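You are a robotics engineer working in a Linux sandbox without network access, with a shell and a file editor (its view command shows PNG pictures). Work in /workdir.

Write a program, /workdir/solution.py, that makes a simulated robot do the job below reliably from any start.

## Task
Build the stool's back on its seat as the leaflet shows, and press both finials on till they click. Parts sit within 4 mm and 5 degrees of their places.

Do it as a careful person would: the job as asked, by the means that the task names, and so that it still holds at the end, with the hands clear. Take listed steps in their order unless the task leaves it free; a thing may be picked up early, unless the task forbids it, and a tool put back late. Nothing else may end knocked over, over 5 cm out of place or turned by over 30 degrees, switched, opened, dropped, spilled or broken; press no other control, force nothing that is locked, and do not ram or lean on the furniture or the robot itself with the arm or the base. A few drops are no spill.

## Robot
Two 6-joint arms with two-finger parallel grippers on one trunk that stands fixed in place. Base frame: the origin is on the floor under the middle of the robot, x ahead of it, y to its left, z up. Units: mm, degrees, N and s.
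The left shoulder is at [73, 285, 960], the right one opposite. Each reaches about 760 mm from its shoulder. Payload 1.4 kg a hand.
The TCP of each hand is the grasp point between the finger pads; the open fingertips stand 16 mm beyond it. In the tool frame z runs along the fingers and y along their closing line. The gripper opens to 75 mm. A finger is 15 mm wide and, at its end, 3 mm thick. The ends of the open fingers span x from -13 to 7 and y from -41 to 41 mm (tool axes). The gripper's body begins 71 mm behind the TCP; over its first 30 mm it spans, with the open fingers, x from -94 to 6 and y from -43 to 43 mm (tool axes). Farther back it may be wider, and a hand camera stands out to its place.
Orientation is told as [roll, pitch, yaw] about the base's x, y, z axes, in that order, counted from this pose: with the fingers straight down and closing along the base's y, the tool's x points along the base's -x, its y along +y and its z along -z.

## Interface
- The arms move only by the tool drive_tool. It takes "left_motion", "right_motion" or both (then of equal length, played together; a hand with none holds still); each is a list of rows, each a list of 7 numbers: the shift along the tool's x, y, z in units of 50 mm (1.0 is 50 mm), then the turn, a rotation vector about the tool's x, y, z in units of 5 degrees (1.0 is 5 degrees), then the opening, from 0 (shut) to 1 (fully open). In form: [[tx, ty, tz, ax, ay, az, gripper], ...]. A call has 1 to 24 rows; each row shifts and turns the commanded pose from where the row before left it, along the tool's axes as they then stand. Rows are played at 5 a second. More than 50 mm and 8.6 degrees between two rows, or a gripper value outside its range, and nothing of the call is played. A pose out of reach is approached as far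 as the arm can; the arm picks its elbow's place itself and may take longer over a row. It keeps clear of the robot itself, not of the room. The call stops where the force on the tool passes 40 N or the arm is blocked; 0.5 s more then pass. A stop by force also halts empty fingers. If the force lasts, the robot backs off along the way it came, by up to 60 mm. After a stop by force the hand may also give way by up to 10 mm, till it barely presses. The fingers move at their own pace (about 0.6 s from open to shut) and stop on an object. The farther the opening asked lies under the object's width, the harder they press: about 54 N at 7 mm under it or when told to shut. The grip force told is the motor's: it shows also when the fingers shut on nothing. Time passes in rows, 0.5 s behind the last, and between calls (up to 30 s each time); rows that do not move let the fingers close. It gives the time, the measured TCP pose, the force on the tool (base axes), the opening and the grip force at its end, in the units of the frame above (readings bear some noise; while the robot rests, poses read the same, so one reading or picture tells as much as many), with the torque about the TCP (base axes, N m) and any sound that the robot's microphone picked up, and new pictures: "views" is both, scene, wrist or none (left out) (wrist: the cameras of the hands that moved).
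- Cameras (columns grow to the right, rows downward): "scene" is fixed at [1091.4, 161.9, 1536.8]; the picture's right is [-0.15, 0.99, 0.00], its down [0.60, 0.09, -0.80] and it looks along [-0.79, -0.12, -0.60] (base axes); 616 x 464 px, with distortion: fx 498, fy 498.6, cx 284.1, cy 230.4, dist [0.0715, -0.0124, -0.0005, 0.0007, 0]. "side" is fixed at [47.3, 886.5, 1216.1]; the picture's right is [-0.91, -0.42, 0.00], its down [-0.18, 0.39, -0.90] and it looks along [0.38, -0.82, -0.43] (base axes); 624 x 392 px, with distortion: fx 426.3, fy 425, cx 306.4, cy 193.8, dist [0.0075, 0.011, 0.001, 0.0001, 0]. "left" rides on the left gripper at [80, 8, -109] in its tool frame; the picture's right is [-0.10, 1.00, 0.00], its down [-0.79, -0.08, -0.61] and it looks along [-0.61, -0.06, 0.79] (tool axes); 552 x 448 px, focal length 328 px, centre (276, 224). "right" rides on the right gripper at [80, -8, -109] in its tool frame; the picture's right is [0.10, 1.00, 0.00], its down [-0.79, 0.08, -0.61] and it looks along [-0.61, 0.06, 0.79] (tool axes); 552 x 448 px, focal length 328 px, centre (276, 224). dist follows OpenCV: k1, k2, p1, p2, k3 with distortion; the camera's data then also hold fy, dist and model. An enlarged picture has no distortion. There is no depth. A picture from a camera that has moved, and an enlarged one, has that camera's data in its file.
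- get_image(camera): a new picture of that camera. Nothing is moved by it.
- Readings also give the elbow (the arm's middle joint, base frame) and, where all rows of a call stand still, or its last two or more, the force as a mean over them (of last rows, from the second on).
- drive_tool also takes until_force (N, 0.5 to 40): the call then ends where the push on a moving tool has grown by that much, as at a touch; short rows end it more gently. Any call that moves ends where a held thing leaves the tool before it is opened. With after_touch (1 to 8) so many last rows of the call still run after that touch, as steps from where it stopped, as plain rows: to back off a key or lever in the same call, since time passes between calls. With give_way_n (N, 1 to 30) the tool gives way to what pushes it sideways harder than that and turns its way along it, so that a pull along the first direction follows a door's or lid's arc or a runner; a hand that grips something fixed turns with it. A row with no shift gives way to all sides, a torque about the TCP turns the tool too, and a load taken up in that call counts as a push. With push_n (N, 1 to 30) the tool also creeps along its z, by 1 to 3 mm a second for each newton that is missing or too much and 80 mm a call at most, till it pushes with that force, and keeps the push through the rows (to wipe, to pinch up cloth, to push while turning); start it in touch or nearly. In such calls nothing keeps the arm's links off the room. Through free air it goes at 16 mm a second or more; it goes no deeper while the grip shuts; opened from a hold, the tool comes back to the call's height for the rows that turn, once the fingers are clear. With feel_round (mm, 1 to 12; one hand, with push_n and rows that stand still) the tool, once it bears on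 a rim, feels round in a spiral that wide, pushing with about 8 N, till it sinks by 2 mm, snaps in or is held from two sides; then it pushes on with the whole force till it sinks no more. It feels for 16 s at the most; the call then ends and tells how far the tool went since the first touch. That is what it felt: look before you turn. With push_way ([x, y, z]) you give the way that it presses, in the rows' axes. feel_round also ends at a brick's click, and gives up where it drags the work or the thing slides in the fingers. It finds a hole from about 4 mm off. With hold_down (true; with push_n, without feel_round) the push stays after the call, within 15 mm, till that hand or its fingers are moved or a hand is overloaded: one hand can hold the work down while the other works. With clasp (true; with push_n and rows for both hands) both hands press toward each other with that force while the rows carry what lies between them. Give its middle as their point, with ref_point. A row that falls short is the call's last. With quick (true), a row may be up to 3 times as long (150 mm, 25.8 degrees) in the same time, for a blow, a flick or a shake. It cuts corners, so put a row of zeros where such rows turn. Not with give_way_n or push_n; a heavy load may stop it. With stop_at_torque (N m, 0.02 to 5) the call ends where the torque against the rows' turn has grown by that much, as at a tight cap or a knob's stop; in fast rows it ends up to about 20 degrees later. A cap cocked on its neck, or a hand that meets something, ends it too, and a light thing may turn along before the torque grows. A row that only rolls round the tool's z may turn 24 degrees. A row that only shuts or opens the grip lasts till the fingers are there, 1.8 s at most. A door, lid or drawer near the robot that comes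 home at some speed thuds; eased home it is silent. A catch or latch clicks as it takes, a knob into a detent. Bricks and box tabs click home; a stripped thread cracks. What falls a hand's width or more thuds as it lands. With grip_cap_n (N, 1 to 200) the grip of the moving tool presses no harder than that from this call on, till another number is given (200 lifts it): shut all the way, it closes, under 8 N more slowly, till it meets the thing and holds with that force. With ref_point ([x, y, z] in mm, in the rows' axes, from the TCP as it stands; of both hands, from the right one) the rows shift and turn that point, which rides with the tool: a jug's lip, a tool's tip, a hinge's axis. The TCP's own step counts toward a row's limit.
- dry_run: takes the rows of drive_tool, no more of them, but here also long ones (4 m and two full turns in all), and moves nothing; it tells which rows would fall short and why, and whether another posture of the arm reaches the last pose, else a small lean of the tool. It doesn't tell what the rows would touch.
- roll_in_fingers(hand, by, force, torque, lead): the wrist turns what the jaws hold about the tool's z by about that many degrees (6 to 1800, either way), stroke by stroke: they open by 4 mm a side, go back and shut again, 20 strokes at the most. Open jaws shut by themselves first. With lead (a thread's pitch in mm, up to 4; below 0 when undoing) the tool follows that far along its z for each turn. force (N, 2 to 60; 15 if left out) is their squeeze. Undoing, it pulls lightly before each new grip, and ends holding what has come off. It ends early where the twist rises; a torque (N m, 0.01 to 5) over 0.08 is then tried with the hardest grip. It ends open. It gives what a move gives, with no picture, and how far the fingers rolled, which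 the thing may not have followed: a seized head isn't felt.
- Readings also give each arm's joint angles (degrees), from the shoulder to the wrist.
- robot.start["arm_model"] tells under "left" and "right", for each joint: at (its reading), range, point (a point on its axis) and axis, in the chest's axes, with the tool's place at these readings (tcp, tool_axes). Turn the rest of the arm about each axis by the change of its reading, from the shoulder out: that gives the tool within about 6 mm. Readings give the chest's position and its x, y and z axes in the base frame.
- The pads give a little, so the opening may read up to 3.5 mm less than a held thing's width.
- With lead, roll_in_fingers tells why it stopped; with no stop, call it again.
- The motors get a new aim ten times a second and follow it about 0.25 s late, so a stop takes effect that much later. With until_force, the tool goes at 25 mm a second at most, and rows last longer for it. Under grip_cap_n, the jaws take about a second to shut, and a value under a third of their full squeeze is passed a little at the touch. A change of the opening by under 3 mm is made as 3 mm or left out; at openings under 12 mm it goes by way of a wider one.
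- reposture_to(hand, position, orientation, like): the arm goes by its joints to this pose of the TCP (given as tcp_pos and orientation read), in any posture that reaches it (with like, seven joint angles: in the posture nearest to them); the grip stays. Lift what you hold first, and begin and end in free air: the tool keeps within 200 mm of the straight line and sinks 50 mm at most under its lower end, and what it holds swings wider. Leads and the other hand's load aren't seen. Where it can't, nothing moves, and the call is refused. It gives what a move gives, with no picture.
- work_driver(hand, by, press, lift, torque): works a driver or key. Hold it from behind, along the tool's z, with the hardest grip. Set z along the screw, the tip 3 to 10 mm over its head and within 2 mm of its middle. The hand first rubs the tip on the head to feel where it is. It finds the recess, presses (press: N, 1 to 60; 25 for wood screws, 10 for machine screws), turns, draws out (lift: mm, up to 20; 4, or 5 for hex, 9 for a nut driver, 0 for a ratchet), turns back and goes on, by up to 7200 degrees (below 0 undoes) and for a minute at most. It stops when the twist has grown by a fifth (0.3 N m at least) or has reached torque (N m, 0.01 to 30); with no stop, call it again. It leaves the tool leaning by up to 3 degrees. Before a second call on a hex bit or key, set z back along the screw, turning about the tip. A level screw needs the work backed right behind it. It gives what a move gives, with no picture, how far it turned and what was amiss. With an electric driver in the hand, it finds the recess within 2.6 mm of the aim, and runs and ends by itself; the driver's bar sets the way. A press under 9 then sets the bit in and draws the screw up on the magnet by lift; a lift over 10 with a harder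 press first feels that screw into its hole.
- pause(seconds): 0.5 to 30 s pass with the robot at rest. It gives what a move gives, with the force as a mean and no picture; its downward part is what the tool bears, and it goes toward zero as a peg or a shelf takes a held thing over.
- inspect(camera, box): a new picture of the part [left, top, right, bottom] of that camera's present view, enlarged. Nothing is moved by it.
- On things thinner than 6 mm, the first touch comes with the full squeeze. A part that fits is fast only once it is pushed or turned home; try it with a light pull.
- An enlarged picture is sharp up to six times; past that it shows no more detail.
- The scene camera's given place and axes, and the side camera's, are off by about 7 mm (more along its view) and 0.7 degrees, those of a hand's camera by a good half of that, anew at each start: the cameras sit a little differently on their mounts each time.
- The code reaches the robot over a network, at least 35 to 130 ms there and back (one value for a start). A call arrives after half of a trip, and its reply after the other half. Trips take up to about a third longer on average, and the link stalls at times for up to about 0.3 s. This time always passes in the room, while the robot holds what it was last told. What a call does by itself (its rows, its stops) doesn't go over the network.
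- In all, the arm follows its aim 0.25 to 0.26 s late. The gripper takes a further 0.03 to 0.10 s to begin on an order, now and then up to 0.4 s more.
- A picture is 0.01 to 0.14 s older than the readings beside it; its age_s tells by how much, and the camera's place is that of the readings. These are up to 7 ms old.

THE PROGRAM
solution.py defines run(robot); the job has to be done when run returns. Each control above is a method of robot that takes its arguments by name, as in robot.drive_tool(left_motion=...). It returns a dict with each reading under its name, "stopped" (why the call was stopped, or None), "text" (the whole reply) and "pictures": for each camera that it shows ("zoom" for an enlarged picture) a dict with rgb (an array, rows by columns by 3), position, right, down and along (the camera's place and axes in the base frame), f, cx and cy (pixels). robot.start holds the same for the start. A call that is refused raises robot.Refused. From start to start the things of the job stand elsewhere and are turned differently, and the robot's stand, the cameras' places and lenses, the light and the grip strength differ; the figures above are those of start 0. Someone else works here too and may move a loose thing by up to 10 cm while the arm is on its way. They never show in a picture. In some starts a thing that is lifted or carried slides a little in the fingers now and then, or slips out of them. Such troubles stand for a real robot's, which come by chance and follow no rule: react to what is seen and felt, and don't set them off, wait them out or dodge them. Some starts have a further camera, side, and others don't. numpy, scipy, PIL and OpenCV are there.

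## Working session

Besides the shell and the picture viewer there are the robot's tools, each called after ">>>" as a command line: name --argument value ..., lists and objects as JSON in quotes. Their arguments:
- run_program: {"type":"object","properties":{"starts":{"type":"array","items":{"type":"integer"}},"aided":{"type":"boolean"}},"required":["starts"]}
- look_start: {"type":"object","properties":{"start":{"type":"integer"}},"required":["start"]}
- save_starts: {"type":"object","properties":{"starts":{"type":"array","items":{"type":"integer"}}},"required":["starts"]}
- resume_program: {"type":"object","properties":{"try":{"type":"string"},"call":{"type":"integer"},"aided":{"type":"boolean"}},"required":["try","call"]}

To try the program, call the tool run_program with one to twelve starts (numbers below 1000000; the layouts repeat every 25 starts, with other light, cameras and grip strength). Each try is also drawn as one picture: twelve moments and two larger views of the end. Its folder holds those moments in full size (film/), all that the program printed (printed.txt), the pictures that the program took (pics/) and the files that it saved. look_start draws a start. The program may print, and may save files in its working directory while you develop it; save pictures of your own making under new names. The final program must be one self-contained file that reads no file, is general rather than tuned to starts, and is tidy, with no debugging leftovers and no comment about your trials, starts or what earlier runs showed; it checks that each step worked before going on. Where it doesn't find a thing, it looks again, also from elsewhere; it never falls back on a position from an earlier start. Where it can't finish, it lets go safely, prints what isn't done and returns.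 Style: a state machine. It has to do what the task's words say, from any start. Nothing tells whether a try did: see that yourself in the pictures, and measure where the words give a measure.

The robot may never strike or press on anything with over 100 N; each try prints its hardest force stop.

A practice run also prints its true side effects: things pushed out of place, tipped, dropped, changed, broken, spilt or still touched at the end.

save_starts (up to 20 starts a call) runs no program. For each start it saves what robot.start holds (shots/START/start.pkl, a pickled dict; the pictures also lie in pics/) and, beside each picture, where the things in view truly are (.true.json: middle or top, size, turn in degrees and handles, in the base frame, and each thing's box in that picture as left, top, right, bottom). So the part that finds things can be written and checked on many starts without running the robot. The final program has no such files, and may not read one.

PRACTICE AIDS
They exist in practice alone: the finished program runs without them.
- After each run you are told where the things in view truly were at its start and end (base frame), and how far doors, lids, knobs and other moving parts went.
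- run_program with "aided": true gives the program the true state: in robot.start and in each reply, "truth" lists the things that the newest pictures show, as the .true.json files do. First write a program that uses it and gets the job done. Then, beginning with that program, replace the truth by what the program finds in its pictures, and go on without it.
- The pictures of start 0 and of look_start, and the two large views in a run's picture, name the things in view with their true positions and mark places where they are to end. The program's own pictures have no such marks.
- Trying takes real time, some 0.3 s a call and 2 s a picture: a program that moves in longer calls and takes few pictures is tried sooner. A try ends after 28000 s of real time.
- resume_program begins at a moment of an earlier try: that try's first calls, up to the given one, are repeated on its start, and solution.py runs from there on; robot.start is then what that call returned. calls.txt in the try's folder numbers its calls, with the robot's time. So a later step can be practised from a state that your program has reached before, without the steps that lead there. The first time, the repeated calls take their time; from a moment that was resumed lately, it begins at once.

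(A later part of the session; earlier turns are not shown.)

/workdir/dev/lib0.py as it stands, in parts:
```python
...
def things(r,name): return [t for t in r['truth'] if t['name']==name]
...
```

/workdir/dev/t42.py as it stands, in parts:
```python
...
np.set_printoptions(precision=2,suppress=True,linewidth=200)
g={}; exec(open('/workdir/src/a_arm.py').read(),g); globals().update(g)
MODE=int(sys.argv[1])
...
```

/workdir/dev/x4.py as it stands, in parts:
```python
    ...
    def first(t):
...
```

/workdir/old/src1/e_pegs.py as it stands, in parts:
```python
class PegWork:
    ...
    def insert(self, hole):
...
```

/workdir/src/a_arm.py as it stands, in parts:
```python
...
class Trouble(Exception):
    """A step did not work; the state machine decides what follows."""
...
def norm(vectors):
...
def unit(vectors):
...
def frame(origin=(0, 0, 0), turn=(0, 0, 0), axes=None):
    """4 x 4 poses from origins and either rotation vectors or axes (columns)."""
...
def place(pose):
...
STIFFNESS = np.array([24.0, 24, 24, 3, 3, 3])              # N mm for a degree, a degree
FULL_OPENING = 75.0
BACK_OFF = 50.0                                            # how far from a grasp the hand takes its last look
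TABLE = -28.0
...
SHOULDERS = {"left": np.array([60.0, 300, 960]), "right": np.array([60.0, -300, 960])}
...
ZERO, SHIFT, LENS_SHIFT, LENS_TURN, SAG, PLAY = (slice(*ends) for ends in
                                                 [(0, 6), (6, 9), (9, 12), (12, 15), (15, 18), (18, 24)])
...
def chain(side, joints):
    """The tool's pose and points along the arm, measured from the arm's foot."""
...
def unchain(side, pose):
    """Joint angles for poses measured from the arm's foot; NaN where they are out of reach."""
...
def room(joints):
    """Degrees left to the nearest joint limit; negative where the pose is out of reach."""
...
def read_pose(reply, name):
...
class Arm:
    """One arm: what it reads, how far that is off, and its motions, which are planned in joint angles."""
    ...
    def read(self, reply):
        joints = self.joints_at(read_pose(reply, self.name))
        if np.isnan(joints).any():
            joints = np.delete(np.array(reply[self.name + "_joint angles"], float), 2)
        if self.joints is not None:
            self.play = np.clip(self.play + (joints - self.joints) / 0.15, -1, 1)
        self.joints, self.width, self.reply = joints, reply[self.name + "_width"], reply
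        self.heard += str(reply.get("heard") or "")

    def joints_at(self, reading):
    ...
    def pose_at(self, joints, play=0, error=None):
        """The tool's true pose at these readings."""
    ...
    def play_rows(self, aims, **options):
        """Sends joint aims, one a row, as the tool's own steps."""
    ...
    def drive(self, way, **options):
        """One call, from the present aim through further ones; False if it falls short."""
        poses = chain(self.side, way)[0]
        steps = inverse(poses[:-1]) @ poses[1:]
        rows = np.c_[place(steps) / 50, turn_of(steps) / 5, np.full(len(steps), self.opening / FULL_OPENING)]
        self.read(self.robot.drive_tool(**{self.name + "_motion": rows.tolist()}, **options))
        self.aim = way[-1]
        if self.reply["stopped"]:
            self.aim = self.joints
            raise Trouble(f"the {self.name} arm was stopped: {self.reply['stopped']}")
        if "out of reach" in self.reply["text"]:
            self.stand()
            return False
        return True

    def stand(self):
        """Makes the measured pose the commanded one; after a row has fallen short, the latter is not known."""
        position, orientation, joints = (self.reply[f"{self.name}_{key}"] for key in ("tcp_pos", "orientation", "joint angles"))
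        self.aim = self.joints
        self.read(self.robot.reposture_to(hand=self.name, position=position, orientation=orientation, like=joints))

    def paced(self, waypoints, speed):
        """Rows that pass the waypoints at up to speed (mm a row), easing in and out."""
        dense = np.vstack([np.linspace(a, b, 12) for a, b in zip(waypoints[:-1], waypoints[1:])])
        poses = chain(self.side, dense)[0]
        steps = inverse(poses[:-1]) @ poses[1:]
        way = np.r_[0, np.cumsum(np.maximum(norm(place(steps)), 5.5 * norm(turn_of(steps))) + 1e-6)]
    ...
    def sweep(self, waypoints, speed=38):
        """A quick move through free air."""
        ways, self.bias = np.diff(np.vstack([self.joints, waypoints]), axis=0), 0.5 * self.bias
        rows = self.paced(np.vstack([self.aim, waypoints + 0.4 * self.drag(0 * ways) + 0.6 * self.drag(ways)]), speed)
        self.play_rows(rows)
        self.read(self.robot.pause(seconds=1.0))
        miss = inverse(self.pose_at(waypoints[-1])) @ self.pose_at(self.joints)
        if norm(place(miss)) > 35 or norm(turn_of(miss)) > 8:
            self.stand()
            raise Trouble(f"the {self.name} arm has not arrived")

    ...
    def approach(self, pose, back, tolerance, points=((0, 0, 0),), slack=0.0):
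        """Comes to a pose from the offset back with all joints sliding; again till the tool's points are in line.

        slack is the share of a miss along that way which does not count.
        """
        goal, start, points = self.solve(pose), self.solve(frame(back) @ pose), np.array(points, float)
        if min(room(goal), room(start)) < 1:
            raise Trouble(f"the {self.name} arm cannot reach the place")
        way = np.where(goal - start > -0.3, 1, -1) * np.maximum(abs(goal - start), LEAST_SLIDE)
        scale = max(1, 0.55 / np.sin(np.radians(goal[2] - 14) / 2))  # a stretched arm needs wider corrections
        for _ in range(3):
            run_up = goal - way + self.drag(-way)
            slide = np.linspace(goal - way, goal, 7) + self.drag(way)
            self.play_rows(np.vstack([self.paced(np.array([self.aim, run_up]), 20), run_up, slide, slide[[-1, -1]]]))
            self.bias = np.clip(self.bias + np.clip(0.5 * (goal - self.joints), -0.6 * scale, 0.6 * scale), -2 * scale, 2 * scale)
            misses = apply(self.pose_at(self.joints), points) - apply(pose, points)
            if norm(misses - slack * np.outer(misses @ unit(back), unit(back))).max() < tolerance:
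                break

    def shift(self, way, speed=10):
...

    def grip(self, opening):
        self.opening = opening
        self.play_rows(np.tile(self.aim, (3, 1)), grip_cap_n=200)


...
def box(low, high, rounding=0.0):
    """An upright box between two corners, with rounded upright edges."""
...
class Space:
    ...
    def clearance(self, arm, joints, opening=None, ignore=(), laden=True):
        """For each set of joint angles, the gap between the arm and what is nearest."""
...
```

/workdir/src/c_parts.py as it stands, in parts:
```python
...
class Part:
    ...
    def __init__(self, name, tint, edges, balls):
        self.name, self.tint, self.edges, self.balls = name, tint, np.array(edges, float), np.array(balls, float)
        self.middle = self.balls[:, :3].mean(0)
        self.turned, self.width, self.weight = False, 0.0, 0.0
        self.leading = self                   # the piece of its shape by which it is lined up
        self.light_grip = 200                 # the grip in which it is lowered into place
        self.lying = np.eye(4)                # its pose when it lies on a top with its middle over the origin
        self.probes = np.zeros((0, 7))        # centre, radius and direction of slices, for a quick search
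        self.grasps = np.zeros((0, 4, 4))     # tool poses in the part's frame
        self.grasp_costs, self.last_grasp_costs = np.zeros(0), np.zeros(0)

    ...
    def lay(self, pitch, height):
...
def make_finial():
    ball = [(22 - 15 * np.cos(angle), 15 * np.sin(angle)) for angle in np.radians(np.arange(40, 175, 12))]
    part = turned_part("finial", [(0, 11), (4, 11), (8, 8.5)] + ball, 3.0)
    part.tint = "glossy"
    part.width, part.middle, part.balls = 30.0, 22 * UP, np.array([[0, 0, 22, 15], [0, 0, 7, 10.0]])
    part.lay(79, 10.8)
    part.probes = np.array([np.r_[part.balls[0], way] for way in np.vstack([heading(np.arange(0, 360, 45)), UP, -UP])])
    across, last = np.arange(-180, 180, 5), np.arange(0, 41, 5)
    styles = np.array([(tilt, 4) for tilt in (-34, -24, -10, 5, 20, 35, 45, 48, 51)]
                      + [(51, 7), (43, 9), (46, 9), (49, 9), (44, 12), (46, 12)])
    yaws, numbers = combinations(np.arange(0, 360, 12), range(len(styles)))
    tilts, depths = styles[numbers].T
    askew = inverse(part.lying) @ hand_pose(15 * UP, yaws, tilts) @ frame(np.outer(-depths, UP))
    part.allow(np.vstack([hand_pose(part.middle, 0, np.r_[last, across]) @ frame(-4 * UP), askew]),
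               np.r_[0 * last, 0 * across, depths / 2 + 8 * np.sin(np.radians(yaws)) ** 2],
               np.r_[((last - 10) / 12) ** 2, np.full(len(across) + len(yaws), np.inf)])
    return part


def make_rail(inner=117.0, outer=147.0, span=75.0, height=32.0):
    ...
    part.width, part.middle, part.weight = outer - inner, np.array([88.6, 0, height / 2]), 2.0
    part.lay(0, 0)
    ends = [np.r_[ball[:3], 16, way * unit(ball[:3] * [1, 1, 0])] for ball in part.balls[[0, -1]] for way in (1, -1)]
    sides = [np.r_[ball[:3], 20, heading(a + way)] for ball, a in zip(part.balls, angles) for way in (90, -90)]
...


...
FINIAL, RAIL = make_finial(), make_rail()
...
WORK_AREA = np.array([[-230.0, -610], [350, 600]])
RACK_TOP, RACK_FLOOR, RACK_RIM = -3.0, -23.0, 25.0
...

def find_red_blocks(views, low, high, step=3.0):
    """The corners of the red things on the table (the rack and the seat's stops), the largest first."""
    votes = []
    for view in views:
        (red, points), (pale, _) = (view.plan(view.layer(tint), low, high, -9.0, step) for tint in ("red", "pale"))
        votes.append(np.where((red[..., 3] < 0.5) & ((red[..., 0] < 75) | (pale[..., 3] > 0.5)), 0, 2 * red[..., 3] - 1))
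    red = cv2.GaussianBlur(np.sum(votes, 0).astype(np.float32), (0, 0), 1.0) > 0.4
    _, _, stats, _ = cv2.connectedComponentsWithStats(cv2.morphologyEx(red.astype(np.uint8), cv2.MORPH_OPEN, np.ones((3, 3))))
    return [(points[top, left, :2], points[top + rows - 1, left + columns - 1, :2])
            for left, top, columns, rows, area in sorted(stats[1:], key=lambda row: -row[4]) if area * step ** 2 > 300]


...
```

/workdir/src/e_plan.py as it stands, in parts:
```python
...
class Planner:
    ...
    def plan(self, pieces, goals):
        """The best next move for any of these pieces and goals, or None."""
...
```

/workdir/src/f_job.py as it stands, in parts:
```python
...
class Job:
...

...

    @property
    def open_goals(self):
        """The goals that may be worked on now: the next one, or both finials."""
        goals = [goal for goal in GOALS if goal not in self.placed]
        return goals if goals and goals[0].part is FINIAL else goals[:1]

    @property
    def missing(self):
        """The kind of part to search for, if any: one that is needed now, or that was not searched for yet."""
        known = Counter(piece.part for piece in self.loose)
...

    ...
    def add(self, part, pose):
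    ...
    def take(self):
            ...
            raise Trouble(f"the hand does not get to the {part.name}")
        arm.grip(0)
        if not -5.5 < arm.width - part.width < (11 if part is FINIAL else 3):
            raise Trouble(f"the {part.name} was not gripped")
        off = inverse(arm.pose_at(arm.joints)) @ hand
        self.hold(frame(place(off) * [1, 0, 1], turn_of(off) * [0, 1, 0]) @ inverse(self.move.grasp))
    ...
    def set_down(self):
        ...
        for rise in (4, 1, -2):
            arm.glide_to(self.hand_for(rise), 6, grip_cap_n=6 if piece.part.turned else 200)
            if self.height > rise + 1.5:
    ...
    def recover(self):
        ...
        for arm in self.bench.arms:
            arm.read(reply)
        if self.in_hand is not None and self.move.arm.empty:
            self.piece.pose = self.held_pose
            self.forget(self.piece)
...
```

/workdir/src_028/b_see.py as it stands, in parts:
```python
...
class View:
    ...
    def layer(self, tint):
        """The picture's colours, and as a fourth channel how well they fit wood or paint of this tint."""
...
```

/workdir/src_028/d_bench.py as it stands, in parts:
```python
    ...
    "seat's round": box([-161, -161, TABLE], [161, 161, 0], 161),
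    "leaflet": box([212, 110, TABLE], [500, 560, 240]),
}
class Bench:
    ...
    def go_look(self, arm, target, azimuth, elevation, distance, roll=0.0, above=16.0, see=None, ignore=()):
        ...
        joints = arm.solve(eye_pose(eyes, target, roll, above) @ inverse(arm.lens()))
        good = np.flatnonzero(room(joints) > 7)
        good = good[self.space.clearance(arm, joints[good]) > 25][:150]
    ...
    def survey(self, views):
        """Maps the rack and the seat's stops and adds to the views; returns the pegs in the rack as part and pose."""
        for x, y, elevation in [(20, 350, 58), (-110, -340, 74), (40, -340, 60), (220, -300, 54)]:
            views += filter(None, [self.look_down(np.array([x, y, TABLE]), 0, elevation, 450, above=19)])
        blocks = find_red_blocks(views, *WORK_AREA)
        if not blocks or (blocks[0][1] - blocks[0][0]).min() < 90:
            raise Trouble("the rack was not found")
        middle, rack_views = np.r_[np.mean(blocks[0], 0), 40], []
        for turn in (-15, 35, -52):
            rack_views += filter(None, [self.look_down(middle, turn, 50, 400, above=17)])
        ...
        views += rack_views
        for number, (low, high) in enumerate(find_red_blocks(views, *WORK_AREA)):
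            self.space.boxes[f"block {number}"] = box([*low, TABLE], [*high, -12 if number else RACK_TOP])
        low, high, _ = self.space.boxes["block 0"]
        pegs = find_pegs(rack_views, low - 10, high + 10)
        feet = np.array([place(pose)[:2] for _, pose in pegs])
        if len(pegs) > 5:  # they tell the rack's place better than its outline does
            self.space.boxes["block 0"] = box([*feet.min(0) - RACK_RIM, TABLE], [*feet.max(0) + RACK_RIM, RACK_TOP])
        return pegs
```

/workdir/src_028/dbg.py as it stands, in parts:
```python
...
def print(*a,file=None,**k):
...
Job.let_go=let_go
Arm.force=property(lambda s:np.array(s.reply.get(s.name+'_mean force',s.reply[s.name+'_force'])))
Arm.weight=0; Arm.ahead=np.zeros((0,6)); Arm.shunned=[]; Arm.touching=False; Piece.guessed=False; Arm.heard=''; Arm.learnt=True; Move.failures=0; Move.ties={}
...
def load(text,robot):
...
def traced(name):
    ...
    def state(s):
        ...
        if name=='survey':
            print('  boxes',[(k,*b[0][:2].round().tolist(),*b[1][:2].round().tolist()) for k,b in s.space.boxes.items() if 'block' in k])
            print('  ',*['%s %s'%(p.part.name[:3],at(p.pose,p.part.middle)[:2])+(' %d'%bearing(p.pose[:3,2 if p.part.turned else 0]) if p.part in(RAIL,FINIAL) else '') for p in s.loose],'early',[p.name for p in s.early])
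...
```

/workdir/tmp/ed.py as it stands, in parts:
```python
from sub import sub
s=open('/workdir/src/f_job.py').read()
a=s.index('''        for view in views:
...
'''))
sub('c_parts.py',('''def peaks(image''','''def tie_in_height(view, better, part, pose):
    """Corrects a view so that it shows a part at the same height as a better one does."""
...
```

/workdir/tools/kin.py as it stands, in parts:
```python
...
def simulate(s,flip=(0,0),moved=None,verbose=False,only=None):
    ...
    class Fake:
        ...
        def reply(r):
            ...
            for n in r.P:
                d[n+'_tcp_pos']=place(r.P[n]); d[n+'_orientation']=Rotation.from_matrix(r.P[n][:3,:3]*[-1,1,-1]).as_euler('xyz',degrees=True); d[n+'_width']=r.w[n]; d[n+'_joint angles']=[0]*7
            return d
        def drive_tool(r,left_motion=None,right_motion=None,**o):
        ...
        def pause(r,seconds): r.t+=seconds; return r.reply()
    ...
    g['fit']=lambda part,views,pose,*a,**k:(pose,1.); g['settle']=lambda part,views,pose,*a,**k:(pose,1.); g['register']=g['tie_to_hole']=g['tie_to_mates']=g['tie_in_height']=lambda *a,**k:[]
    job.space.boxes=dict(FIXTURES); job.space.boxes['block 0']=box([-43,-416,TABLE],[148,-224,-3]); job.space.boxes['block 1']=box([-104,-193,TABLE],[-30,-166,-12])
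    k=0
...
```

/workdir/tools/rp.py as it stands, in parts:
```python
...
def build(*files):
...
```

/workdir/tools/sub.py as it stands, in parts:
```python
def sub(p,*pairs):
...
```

```bash
cd /workdir && cat > tmp/q.py <<'E'
import sys,glob,pickle,time; sys.path.insert(0,'/workdir/tools')
from rp import *
g=build(*sorted(glob.glob(f'/workdir/src/[a-y]_*.py')),'/workdir/src/dbg.py'); globals().update({k:v for k,v in g.items() if k not in('run','print')})
D='/workdir/runs/033_start215'; S=pickle.load(open(D+'/states.pkl','rb')); L=pickle.load(open(D+'/log.pkl','rb'))
class R: start={}; real=False
job=load(S[380,'take'],R); arm=job.bench.right
print('aim',arm.aim,'joints',arm.joints,'err',arm.error[ZERO],arm.error[SAG])
P=chain(1,arm.aim)[0]
for w in L[381]['kw']['right_motion']:
    P=P@frame(np.array(w[:3])*50,np.array(w[3:6])*5); J=unchain(1,P); print(place(P)+SHOULDERS['right'],J,'gap %.0f'%job.space.clearance(arm,J,56))
for n in (381,382):
    J=arm.joints_at(read_pose(L[n]['reply'],'right')); print(J,place(arm.pose_at(J)),job.space.clearance(arm,J,56), L[n]['reply']['right_joint angles'])
print(job.space.things.keys())
E
python tmp/q.py; sed -n 378,386p runs/033_start215/calls.txt | cut -c1-200
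```

```text
aim [-16.6  66.8  29.6  68.4  79.5 -39.7] joints [-15.8  70.2  22.6  72.5  80.8 -39.5] err [-0.2  0.2 -0.4 -3.6  0.3 -2.8] [ 0.3 -0.3  0.2]
[ 584.6 -452.6  849.8] [-16.4  66.   32.   65.7  80.2 -37.4] gap 32
[ 589.9 -451.7  842.6] [-16.1  64.6  36.8  60.4  81.5 -32.8] gap 32
[ 596.5 -449.6  832.2] [-15.6  62.4  43.9  52.4  83.5 -25.9] gap 32
[ 601.5 -446.6  822.4] [-15.   60.2  50.8  44.5  85.4 -19.2] gap 32
[ 604.8 -443.   813.3] [-14.5  58.1  57.7  36.8  87.3 -12.6] gap 32
[ 606.6 -438.9  805.2] [-14.   56.   64.5  29.2  89.2  -6. ] gap 32
[ 606.9 -434.4  798.2] [-13.5  54.   71.2  21.6  91.1   0.4] gap 32
[ 606.3 -431.3  794.2] [-13.2  52.6  75.6  16.7  92.3   4.7] gap 32
[ 605.7 -429.7  792.4] [-13.   51.9  77.8  14.2  92.9   6.8] gap 32
[-14.5  47.7  75.5  22.3  93.6   3.2] [ 184.6 -403.6   73.9] 32.0 [-14.5, 47.7, 0.0, 75.4, 22.4, 93.6, 3.2]
[-13.5  50.2  79.7  19.1  94.1   4.8] [ 170.4 -390.2   31.2] 32.0 [-13.5, 50.2, 0.0, 79.8, 19.1, 94.1, 4.9]
dict_keys(['finial no. 11', 'spindle 6', 'spindle 5', 'spindle 4', 'spindle 3', 'spindle 2', 'spindle 1', 'left post', 'right post', 'rail', 'right finial'])
378 808.6 s drive_tool
379 810.2 s pause
380 810.2 s get_image
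381 823.7 s drive_tool
382 825.2 s pause
383 825.2 s get_image
384 828.5 s drive_tool
385 832.0 s drive_tool
386 835.4 s drive_tool
```

```bash
cd /workdir && cat > tmp/q.py <<'E'
import sys,glob,pickle,time; sys.path.insert(0,'/workdir/tools')
import numpy as np
np.set_printoptions(precision=1,suppress=True,linewidth=200)
A=[]
for D in sorted(glob.glob('/workdir/runs/033_*')+glob.glob('/workdir/runs/029_*')):
    L=pickle.load(open(D+'/log.pkl','rb')); last={}
    for n,e in enumerate(L):
        r=e.get('reply',{})
        for s in('left','right'):
            if s+'_motion' in e['kw'] and n+1<len(L) and L[n+1]['name']=='pause' and s in last and 'reply' in e:
                J=np.array(r[s+'_joint angles']); J2=np.array(L[n+1]['reply'][s+'_joint angles']); k=len(e['kw'][s+'_motion'])
                A.append((np.linalg.norm(r[s+'_force']),D[14:],n,s,k,last[s][3],np.delete(J2-last[s],2)/k,np.delete(J2-J,2)))
        for s in('left','right'):
            if s+'_joint angles' in r: last[s]=np.array(r[s+'_joint angles'])
A.sort(key=lambda a:-a[0]); print(len(A),np.percentile([a[0] for a in A],[50,90,99]))
for a in A[:14]: print('%.0f'%a[0],*a[1:])
print('from stretched')
for a in sorted(A,key=lambda a:a[5])[:14]: print('%.0f'%a[0],*a[1:])
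E
python tmp/q.py
```

```text
2146 [ 4.6  8.3 11.4]
36 033_start222 517 right 14 149.3 [ 0.  0.  0. -0.  0.  0.] [0.  0.  0.  0.  0.  0.2]
32 033_start222 468 right 14 147.4 [0. 0. 0. 0. 0. 0.] [0. 0. 0. 0. 0. 0.]
25 033_start222 436 right 14 130.7 [ 0. -0.  0. -0.  0.  0.] [0.  0.  0.1 0.  0.  0. ]
25 033_start222 452 right 14 130.3 [ 0. -0.  0. -0.  0.  0.] [0. 0. 0. 0. 0. 0.]
25 033_start222 420 right 14 130.6 [ 0.  0.  0.  0. -0.  0.] [0.  0.  0.  0.  0.  0.1]
23 033_start215 381 right 9 22.6 [ 0.3 -2.2  6.4 -5.9  1.5  4.9] [ 1.   2.5  4.4 -3.3  0.5  1.7]
18 033_start222 537 left 14 31.6 [ 0. -0.  0. -0.  0. -0.] [ 0.1  0.  -0.1  0.   0.1  0. ]
13 033_start212 306 left 18 135.7 [ 2.7  1.7 -5.4  3.5  0.2  0.3] [ 0.   0.1 -0.9  0.2  0.1  0. ]
13 029_start204 147 right 21 145.8 [ 1.3  2.9 -5.2  2.4 -0.4 -0.3] [ 0.   0.1 -0.4 -0.5  0.1  0. ]
13 029_start203 288 left 18 122.6 [ 2.6  1.  -4.3  3.1  0.2  0.3] [ 0.   0.4 -0.9  0.6  0.1  0. ]
12 033_start218 379 right 14 39.4 [ 0.   0.  -0.1  0.1  0.  -0. ] [0. 0. 0. 0. 0. 0.]
12 033_start220 308 left 11 70.3 [ 1.1  2.5 -2.2 -0.7 -2.9 -4.2] [ 0.   0.1 -0.2  0.  -0.2 -0.4]
12 029_start210 125 right 15 146.0 [ 1.9  4.2 -7.2  3.6 -1.5 -1.6] [ 0.   0.  -0.5  0.1 -0.3 -0.3]
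12 029_start204 98 right 13 143.1 [ 1.9  4.6 -8.1  3.5  0.1  0.1] [ 0.   0.3 -0.6  0.7  0.   0. ]
from stretched
6 033_start215 395 right 12 14.7 [-0.1 -0.7  1.7 -1.1 -1.  -5.4] [ 0.  -0.2 -0.5 -0.2 -0.2 -0.7]
2 033_start215 378 right 13 15.6 [-0.3 -0.   0.5 -0.6 -1.3 -5.8] [ 0.  -0.1  0.   0.  -0.1 -0.7]
9 029_start207 346 left 11 16.8 [ 0.7 -1.4  3.2 -1.7  0.6  5.4] [ 0.  -0.3  0.2 -0.9  0.2  0.3]
6 029_start209 408 right 5 20.5 [-0.1 -0.6  1.6 -1.2 -0.6 -4.1] [ 0.   0.   0.2 -0.2  0.1 -0.3]
23 033_start215 381 right 9 22.6 [ 0.3 -2.2  6.4 -5.9  1.5  4.9] [ 1.   2.5  4.4 -3.3  0.5  1.7]
11 029_start208 15 left 10 23.4 [ 2.3 -0.6  1.4 -1.3  4.  -2.2] [ 0.1  0.   0.  -0.1  0.5 -0.2]
6 029_start208 38 right 9 23.6 [ 1.4 -3.9  9.6 -8.8  2.6 -1.8] [ 0.1 -0.1  0.2 -1.4  0.5 -0.1]
6 033_start217 38 right 10 24.4 [ 1.1 -3.   7.7 -7.3  2.1 -2.5] [ 0.   0.   0.4 -1.1  0.2 -0.3]
5 033_start218 38 right 9 24.7 [ 1.2 -3.7  9.4 -8.7  2.3 -1.6] [ 0.  -0.1  0.  -1.3  0.4 -0.2]
4 033_start220 38 right 9 25.0 [ 1.1 -3.3  8.5 -7.7  2.  -2.7] [ 0.   0.   0.7 -0.8  0.3 -0.3]
6 029_start205 71 right 15 25.1 [ 0.6 -0.1  1.6 -1.8  2.3  5.8] [ 0.1 -0.1  0.6 -0.5  0.2  0.5]
5 033_start219 38 right 9 25.5 [ 1.3 -3.6  9.3 -8.8  2.3 -1.9] [ 0.  -0.1  0.1 -1.4  0.3 -0.3]
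6 029_start201 18 left 10 26.4 [-0.5 -3.5  8.8 -8.1 -0.5  3.2] [-0.1 -0.2  0.2 -0.5 -0.1  0.2]
6 033_start214 38 right 9 26.5 [ 1.2 -3.5  9.1 -8.6  2.2 -1.5] [ 0.   0.   0.2 -0.7  0.2 -0.1]
```

```bash
cd /workdir && cat > tmp/q.py <<'E'
import sys,glob,pickle,time,re; sys.path.insert(0,'/workdir/tools')
import numpy as np
np.set_printoptions(precision=1,suppress=True,linewidth=200)
A=[]
for D in sorted(glob.glob('/workdir/runs/033_*')+glob.glob('/workdir/runs/029_*')):
    L=pickle.load(open(D+'/log.pkl','rb'))
    for l in open(D+'/trace.txt'):
        m=re.match(r'TAKE #(\d+) t=\d+ (\w+) (\w+)',l)
        if not m: continue
        n=int(m.group(1))+1; s=m.group(2)
        while L[n]['name']!='get_image' and n<len(L)-1: n+=1
        n+=1; F=[];P=[]
        while n<len(L) and s+'_motion' in L[n]['kw'] and L[n]['kw'][s+'_motion'][0][6]>0:
            r=L[n]['reply']; F.append(np.linalg.norm(r.get(s+'_mean force',r[s+'_force']))); P.append(r[s+'_tcp_pos']); n+=1
        if len(F)>1: A.append((max(F[1:]),D[14:],m.group(1),m.group(3),np.array(F),np.linalg.norm(np.array(P[1:])-P[-1],axis=1)))
A.sort(key=lambda a:-a[0]); print(len(A),np.percentile([a[0] for a in A],[50,90,95]))
for a in A[:24]: print(*a[1:])
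print(np.percentile([a[5][0] for a in A],[50,90,99,100]))
E
python tmp/q.py
```

```text
341 [ 4.6  9.7 11.7]
033_start222 494 finial [ 5.8 30.3 37.5  3.9] [1.7 2.2 0. ]
033_start222 510 finial [ 9.2 27.6 32.  34.4] [3.1 2.  0. ]
033_start222 461 finial [ 5.2 23.3 27.  31.1] [1.8 1.7 0. ]
033_start222 429 finial [ 9.2 18.9 21.4 24.9] [0.6 0.2 0. ]
033_start222 413 finial [ 6.  16.4 20.5 24.6] [2.7 0.5 0. ]
033_start222 445 finial [ 8.5 18.1 20.9 24.4] [1.1 0.7 0. ]
033_start222 528 finial [12.3 12.5 14.2 18.1] [1.8 0.7 0. ]
033_start213 350 rail [ 4.2 13.4 16.4 13.4] [3.7 2.9 0. ]
029_start206 299 rail [ 3.8 12.9 10.8 10.8] [2.6 1.3 0. ]
033_start218 372 finial [10.7 11.5 12.4 12.6] [1.9 0.5 0. ]
033_start218 388 finial [10.7 11.8 12.5 11.9] [3.8 3.6 0. ]
029_start210 205 post [11.2 12.  12.4] [1.2 0. ]
033_start214 293 post [10.6 12.2 11.9 12.1] [3.6 0.9 0. ]
033_start214 87 finial [11.3  7.9 12.1 12. ] [3.4 0.7 0. ]
033_start214 70 finial [10.7  9.6 11.9 10.7] [3.7 3.7 0. ]
033_start219 363 finial [ 9.8 11.7 10.9] [1.9 0. ]
033_start212 385 finial [ 8.8 11.7] [0.]
029_start204 237 post [10.6 11.7] [0.]
029_start211 385 finial [11.2 11.6 10.4  8.2] [2.  4.7 0. ]
033_start219 306 finial [ 2.2  9.3 11.4  8.6] [4.4 1.8 0. ]
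033_start214 104 finial [11.3 11.3 11.3] [1.9 0. ]
029_start200 338 finial [10.1 10.9 10.8] [1.7 0. ]
033_start222 548 finial [ 2.8  9.1  9.4 10.9] [1.8 0.8 0. ]
029_start206 219 post [ 9.6 10.6] [0.]
[ 2.8  4.9  8.5 16.8]
```

```bash
cd /workdir && rm -rf src_033 && cp -r src src_033 && PYTHONPATH=tools python - <<'E'
from sub import sub
sub('a_arm.py',
('''        self.joints, self.width, self.reply = joints, reply[self.name + "_width"], reply
''','''        self.joints, self.width, self.reply = joints, reply[self.name + "_width"], reply
'''),
('''    @property
    def empty(self):
        return self.width < 5
''','''    @property
    def empty(self):
        return self.width < 5

    @property
    def strained(self):
        """Whether the force on the tool is more than the joints' friction would explain."""
        return norm(np.array(self.reply[self.name + "_force"])) > 18
'''),
('''        self.read(self.robot.drive_tool(**{self.name + "_motion": rows.tolist()}, **options))
        self.aim = way[-1]
        if self.reply["stopped"]:
            self.aim = self.joints
            raise Trouble(f"the {self.name} arm was stopped: {self.reply['stopped']}")
        if "out of reach" in self.reply["text"]:
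            self.stand()
            return False
        return True
''','''        self.read(self.robot.drive_tool(**{self.name + "_motion": rows.tolist()}, **options))
        self.aim = way[-1]
        self.check_stop()
        if "out of reach" in self.reply["text"]:
            self.stand()
            return False
        return True

    def check_stop(self):
        if self.reply["stopped"]:
            self.aim = self.joints
            raise Trouble(f"the {self.name} arm was {self.reply['stopped']}")

    def relax(self):
        """Stops pressing on whatever the hand has met."""
        if self.name in (self.reply["stopped"] or ""):
            self.aim = self.joints
        elif self.strained:
            self.bias = np.zeros(6)
            self.play_rows(self.paced(np.array([self.aim, self.joints]), 10))
'''),
('''        self.read(self.robot.pause(seconds=1.0))
        miss =''','''        self.read(self.robot.pause(seconds=1.0))
        self.check_stop()
        miss ='''),
('''            if norm(misses - slack * np.outer(misses @ unit(back), unit(back))).max() < tolerance:
                break
''','''            miss = norm(misses - slack * np.outer(misses @ unit(back), unit(back))).max()
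            if miss < (3 * tolerance if self.strained and miss < 0 else tolerance) or self.strained and miss > 3:
                break
'''.replace('(3 * tolerance if self.strained and miss < 0 else tolerance) or self.strained and miss > 3:','tolerance or (self.strained and miss > 3):  # in line, or blocked')),
('''    def grip(self, opening):
        self.opening = opening
        self.play_rows(np.tile(self.aim, (3, 1)), grip_cap_n=200)
''','''    def grip(self, opening, force=FULL_GRIP):
        self.opening = opening
        self.play_rows(np.tile(self.aim, (3, 1)), grip_cap_n=force)
'''),
('FULL_OPENING = 75.0\n','FULL_OPENING, FULL_GRIP = 75.0, 200\n'),
)
sub('c_parts.py',
('self.light_grip = 200 ','self.light_grip = FULL_GRIP '),
('''def find_red_blocks(views, low, high, step=3.0):
    """The corners of the red things on the table (the rack and the seat's stops), the largest first."""
    votes = []
    for view in views:
        (red, points), (pale, _) = (view.plan(view.layer(tint), low, high, -9.0, step) for tint in ("red", "pale"))
''','''def find_rack(views):
    """Two corners of the largest red thing on the table."""
    votes = []
    for view in views:
        (red, points), (pale, _) = (view.plan(view.layer(tint), *WORK_AREA, -9.0, 3.0) for tint in ("red", "pale"))
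'''),
('''    return [(points[top, left, :2], points[top + rows - 1, left + columns - 1, :2])
            for left, top, columns, rows, area in sorted(stats[1:], key=lambda row: -row[4]) if area * step ** 2 > 300]
''','''    left, top, columns, rows, _ = max(stats[1:], key=lambda row: row[4], default=np.zeros(5))
    if min(columns, rows) < 30:
        raise Trouble("the rack was not found")
    return points[top, left, :2], points[top + rows - 1, left + columns - 1, :2]
'''))
sub('d_bench.py',
('''    "leaflet":''','''    "seat's left stop": box([-101, 165, TABLE], [-27, 191, -12]),
    "seat's right stop": box([-101, -191, TABLE], [-27, -165, -12]),
    "leaflet":'''),
('good = np.flatnonzero(room(joints) > 7)','good = np.flatnonzero((room(joints) > 7) & (joints[:, 2] > 32))  # a stretched arm is unsteady'),
("Maps the rack and the seat's stops and adds","Maps the rack and adds"),
('''        blocks = find_red_blocks(views, *WORK_AREA)
        if not blocks or (blocks[0][1] - blocks[0][0]).min() < 90:
            raise Trouble("the rack was not found")
        middle, rack_views = np.r_[np.mean(blocks[0], 0), 40], []
''','''        middle, rack_views = np.r_[np.mean(find_rack(views), 0), 40], []
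'''),
('''        for number, (low, high) in enumerate(find_red_blocks(views, *WORK_AREA)):
            self.space.boxes[f"block {number}"] = box([*low, TABLE], [*high, -12 if number else RACK_TOP])
        low, high, _ = self.space.boxes["block 0"]
''','''        low, high = find_rack(views)
        self.space.boxes["rack"] = box([*low, TABLE], [*high, RACK_TOP])
'''),
('self.space.boxes["block 0"] = box([*feet','self.space.boxes["rack"] = box([*feet'))
sub('f_job.py',
('''        arm.grip(0)
        if not -5.5 < arm.width - part.width < (11 if part is FINIAL else 3):
            raise Trouble(f"the {part.name} was not gripped")
''','''        for force in part.closing:
            arm.grip(0, force)
            if not part.gripped[0] < arm.width < part.gripped[1]:
                raise Trouble(f"the {part.name} was not gripped")
'''),
('grip_cap_n=6 if piece.part.turned else 200','grip_cap_n=6 if piece.part.turned else FULL_GRIP'),
('''            arm.read(reply)
        if self.in_hand is not None and self.move.arm.empty:''','''            arm.read(reply)
            arm.relax()
        if self.in_hand is not None and self.move.arm.empty:'''))
E
grep -n "light_grip\|\.width = \|\.width, " src/c_parts.py
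```

```text
11:        self.turned, self.width, self.weight = False, 0.0, 0.0
13:        self.light_grip = FULL_GRIP                 # the grip in which it is lowered into place
88:    part.width, part.light_grip = width, 4
102:    part.width, part.middle, part.balls = 30.0, 22 * UP, np.array([[0, 0, 22, 15], [0, 0, 7, 10.0]])
133:    part.width, part.middle, part.weight = outer - inner, np.array([88.6, 0, height / 2]), 2.0
```

```bash
cd /workdir && PYTHONPATH=tools python - <<'E'
from sub import sub
sub('c_parts.py',
('''        self.light_grip = FULL_GRIP                 # the grip in which it is lowered into place
''','''        self.light_grip = FULL_GRIP           # the grip in which it is lowered into place
        self.closings = []                    # grips to take it with, one after the other, and the openings to expect
'''),
('''    part.width, part.light_grip = width, 4
''','''    part.width, part.light_grip, part.closings = width, 4, [(FULL_GRIP, width - 5.5, width + 3)]
'''),
('''    part.lay(79, 10.8)
''','''    part.closings = [(8, 27.6, 41), (FULL_GRIP, 26, 41)]  # caught off its middle, a hard grip would shoot it away
    part.lay(79, 10.8)
'''),
('''    part.lay(0, 0)
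''','''    part.closings = [(FULL_GRIP, part.width - 5.5, part.width + 3)]
    part.lay(0, 0)
'''))
sub('f_job.py',
('''        for force in part.closing:
            arm.grip(0, force)
            if not part.gripped[0] < arm.width < part.gripped[1]:
''','''        for force, least, most in part.closings:
            arm.grip(0, force)
            if not least < arm.width < most:
'''))
sub('dbg.py',("if 'block' in k","if 'rack' in k"),
("Arm.force=property","""_grip=Arm.grip
def grip(s,opening,force=200):
    _grip(s,opening,force)
    if not opening: print('   grip',force,'w',s.width,'F',s.force)
Arm.grip=grip
Arm.force=property"""))
E
sed -i "s/job.space.boxes\['block 0'\]=/job.space.boxes['rack']=/; s/; job.space.boxes\['block 1'\]=box(\[-104,-193,TABLE\],\[-30,-166,-12\])//; s/d\[n+'_joint angles'\]=\[0\]\*7/d[n+'_joint angles']=[0]*7; d[n+'_force']=[0,0,0]/" tools/kin.py
(OMP_NUM_THREADS=1 timeout 550 python tools/kin.py 0 1 2 3 4 5 6 7 8 9 10 11 12 fin > tmp/k1.txt 2>&1 &) ; OMP_NUM_THREADS=1 timeout 550 python tools/kin.py 13 14 15 16 17 18 19 20 21 22 23 24 fin > tmp/k2.txt 2>&1; sleep 15; cat tmp/k1.txt tmp/k2.txt | cut -c1-200
```

```text
0 (0, 0) placed 11 rF27* lF4 rF24* rF4 t 193 cpu 42 
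1 (1, 0) placed 11 rF40* rF6 rF27* lF6 t 194 cpu 32 
2 (0, 1) placed 11 lF33* lF4 rF26* rF6 t 202 cpu 33 
3 (1, 1) placed 11 rF26* rF6 rF25* lF6 t 190 cpu 33 
4 (0, 0) placed 11 lF30* lF5 rF27* rF8 t 199 cpu 33 
5 (1, 0) placed 11 rF54* rF26* lF4 rF56* rF24* rF4 t 299 cpu 74 
6 (0, 1) placed 11 rF41* lF23* lF4 rF53* lF24* rF6 t 287 cpu 58 
7 (1, 1) placed 11 rF30* lF4 rF27* rF6 t 196 cpu 29 
8 (0, 0) placed 11 rF26* rF6 rF27* lF8 t 191 cpu 24 
9 (1, 0) placed 11 rF26* lF4 rF44* lF24* lF6 t 241 cpu 34 
10 (0, 1) placed 11 rF27* lF5 rF26* rF6 t 199 cpu 28 
11 (1, 1) placed 11 lF50* lF23* lF5 rF55* lF27* rF8 t 289 cpu 45 
13 (1, 0) placed 11 rF24* lF5 rF28* rF8 t 197 cpu 33 
14 (0, 1) placed 11 rF53* rF26* lF5 lF37* rF7 t 258 cpu 54 
15 (1, 1) placed 11 rF24* rF4 rF27* lF6 t 196 cpu 35 
16 (0, 0) placed 11 rF24* rF5 rF35* lF5 t 196 cpu 38 
17 (1, 0) placed 11 rF44* lF23* lF4 rF43* lF25* lF5 t 276 cpu 61 
18 (0, 1) placed 11 rF25* lF5 rF36* rF6 t 194 cpu 31 
19 (1, 1) placed 11 rF36* lF5 rF26* rF6 t 198 cpu 28 
20 (0, 0) placed 11 rF66* lF23* lF5 rF28* rF8 t 242 cpu 41 
21 (1, 0) placed 11 rF53* rF24* rF5 rF27* lF5 t 236 cpu 48 
22 (0, 1) placed 11 rF54* rF22* rF3 rF26* lF5 t 241 cpu 49 
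23 (1, 1) placed 11 rF26* lF7 rF27* rF8 t 191 cpu 21 
24 (0, 0) placed 11 rF25* rF5 rF26* lF6 t 197 cpu 25 
```

```bash
cd /workdir && awk 'length>120{print FILENAME":"FNR":"$0}' src/[a-y]_*.py | cut -c1-220; cat src/[a-y]_*.py > tmp/final.py; python -m pyflakes tmp/final.py 2>&1 | head; python - <<'E'
import re,ast,collections
s=open('/workdir/tmp/final.py').read(); t=ast.parse(s)
names=collections.Counter(re.findall(r'[A-Za-z_][A-Za-z_0-9]*',s))
d=set()
for n in ast.walk(t):
    if isinstance(n,(ast.FunctionDef,ast.ClassDef)): d.add(n.name)
    if isinstance(n,ast.Name) and isinstance(n.ctx,ast.Store): d.add(n.id)
    if isinstance(n,ast.Attribute) and isinstance(n.ctx,ast.Store): d.add(n.attr)
    if isinstance(n,ast.arg): d.add(n.arg)
print([x for x in d if names[x]<2])
E
```

```text
src/a_arm.py:344:        position, orientation, joints = (self.reply[f"{self.name}_{key}"] for key in ("tcp_pos", "orientation", "joint angles"))
src/a_arm.py:382:        self.play_rows(np.vstack([self.paced(np.array([self.aim, aims[0]]), 30), aims[1:], aims[-1], aims[-1]]), **options)
src/a_arm.py:401:            self.bias = np.clip(self.bias + np.clip(0.5 * (goal - self.joints), -0.6 * scale, 0.6 * scale), -2 * scale, 2 * scale)
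src/a_arm.py:471:        near = np.flatnonzero((x > low[0]) & (x < high[0]) & (y > low[1]) & (y < high[1]) & (z > low[2]) & (z < high[2]))
src/a_arm.py:529:        as_read = apply(frame(arm.foot) @ chain(arm.side, joints)[0] @ inverse(arm.pose_at(joints)), balls[..., :HAND, :3])
src/a_arm.py:530:        as_read = box_distance(as_read, [plinth]) - balls[..., :HAND, 3] - 12  # the robot's own guard goes by its readings
src/b_see.py:134:        return cv2.fillConvexPoly(blank, cv2.convexHull((16 * rim).astype(np.int32)), 255, cv2.LINE_AA, 4) / np.float32(255)
src/b_see.py:226:    match = under(disc / disc.sum(), dark) - under(near_side / near_side.sum(), shown - dark) / 2 - 0.002 * norm(cut.shifts) ** 2
src/c_parts.py:150:    return Part("group", "pale", np.vstack(edges), np.vstack([moved_balls(each.pose, each.part.balls) for each in pieces]))
src/c_parts.py:233:    (own, own_quality), (true, quality) = (fit(part, [each], pose, [2.5, 2.5, 5, 1.5, 1.5, 0]) for each in (view, better))
src/c_parts.py:267:        votes.append(np.where((red[..., 3] < 0.5) & ((red[..., 0] < 75) | (pale[..., 3] > 0.5)), 0, 2 * red[..., 3] - 1))
src/c_parts.py:269:    _, _, stats, _ = cv2.connectedComponentsWithStats(cv2.morphologyEx(red.astype(np.uint8), cv2.MORPH_OPEN, np.ones((3, 3))))
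src/c_parts.py:324:                        for view, (_, others), theirs in zip(views, tables, middles) if share_shown(part, view, pose) > 0.7]
src/c_parts.py:330:        if support > 0.12 and len(found) < 4 and all(norm(at(pose, part.middle) - at(other, part.middle)) > 25 for other, _ in found):
src/c_parts.py:359:    return max((fit(part, views, about @ spun(yaw) @ inverse(about) @ pose, [8, 4, 2 + 6 * leaning, 0, 1.5 + 5 * leaning, 5],
src/c_parts.py:386:            sides = [mean_light(pose, ring(0, 7, arc), ring(0, 9, arc)) for arc in np.add.outer([0, 90, 180, 270], [-25, 0, 25])]
src/c_parts.py:404:        fits.append(fit(FINIAL, [view], frame(spot) @ POSTURES[best] @ frame(-FINIAL.middle), [1.2, 1.2, 0, 0, 0, 3], rounds=rounds))
src/d_bench.py:40:            picture = self.robot.inspect(camera=arm.name, box=[int(edge) for edge in (*low, *low + size)])["pictures"]["zoom"]
src/d_bench.py:91:            if self.go_look(arm, target, bearing(arm.foot - target) + arm.side * turn, elevation, scale * distance, **options):
src/e_plan.py:70:        """For each pose of the piece and each grasp, the cost (infinite where it cannot be done) and the hand's pose."""
src/e_plan.py:74:        joints = arm.solve(np.array([hands[able], frame(rise * UP) @ hands[able], hands[able] @ frame([0, 0, -BACK_OFF])]))
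src/e_plan.py:93:            x, y, yaws = combinations([-20, 15, 50], np.sign(at(piece.pose, part.middle)[1]) * np.array([335, 375]), range(0, 360, 15))
src/e_plan.py:103:        if part is FINIAL:  # standing, it is best well clear of the back; lying, it may roll and is best clear of the edge
src/e_plan.py:131:        return Move(totals.min(), piece, goal, arms[which], tables[which][2][grasp], part.grasps[grasp], [*stops, None][stop])
src/e_plan.py:136:            move = min((self.best_move(piece, goal, with_stops) for piece in pieces for goal in goals), key=lambda move: move.cost)
src/f_job.py:141:        views = [self.bench.look_down(middle, turn, elevation, distance, see=points, ignore=[piece.name]) for turn in turns]
src/f_job.py:183:        arm.load, arm.weight = (np.zeros((0, 4)), 0) if in_hand is None else (moved_balls(in_hand, part.balls), part.weight)
src/f_job.py:252:            pose = fit(joined(group), [view], np.eye(4), [6, 6, 2.5, 0.3, 0.3, 0.7], frame(at(pose, part.middle)))[0] @ pose
src/f_job.py:283:        views = [self.bench.picture(arm, ignore=[piece.name]), self.bench.picture(self.bench.other(arm), around, [piece.name])]
src/f_job.py:347:            arm.approach(self.hand_for(goal.entry + 6), 18 * UP, 0.75 * goal.tolerance, apply(self.in_hand, goal.marks), 0.7)
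src/f_job.py:393:        pose, quality = fit(piece.part, self.both_views(self.target), self.target, spread, frame(at(goal.pose, goal.marks.mean(0))))
src/f_job.py:403:        """Brings the hands into free air. A held piece gets two more tries, then it is put down; a lost one is searched for."""
python3.13: No module named pyflakes
[]
```

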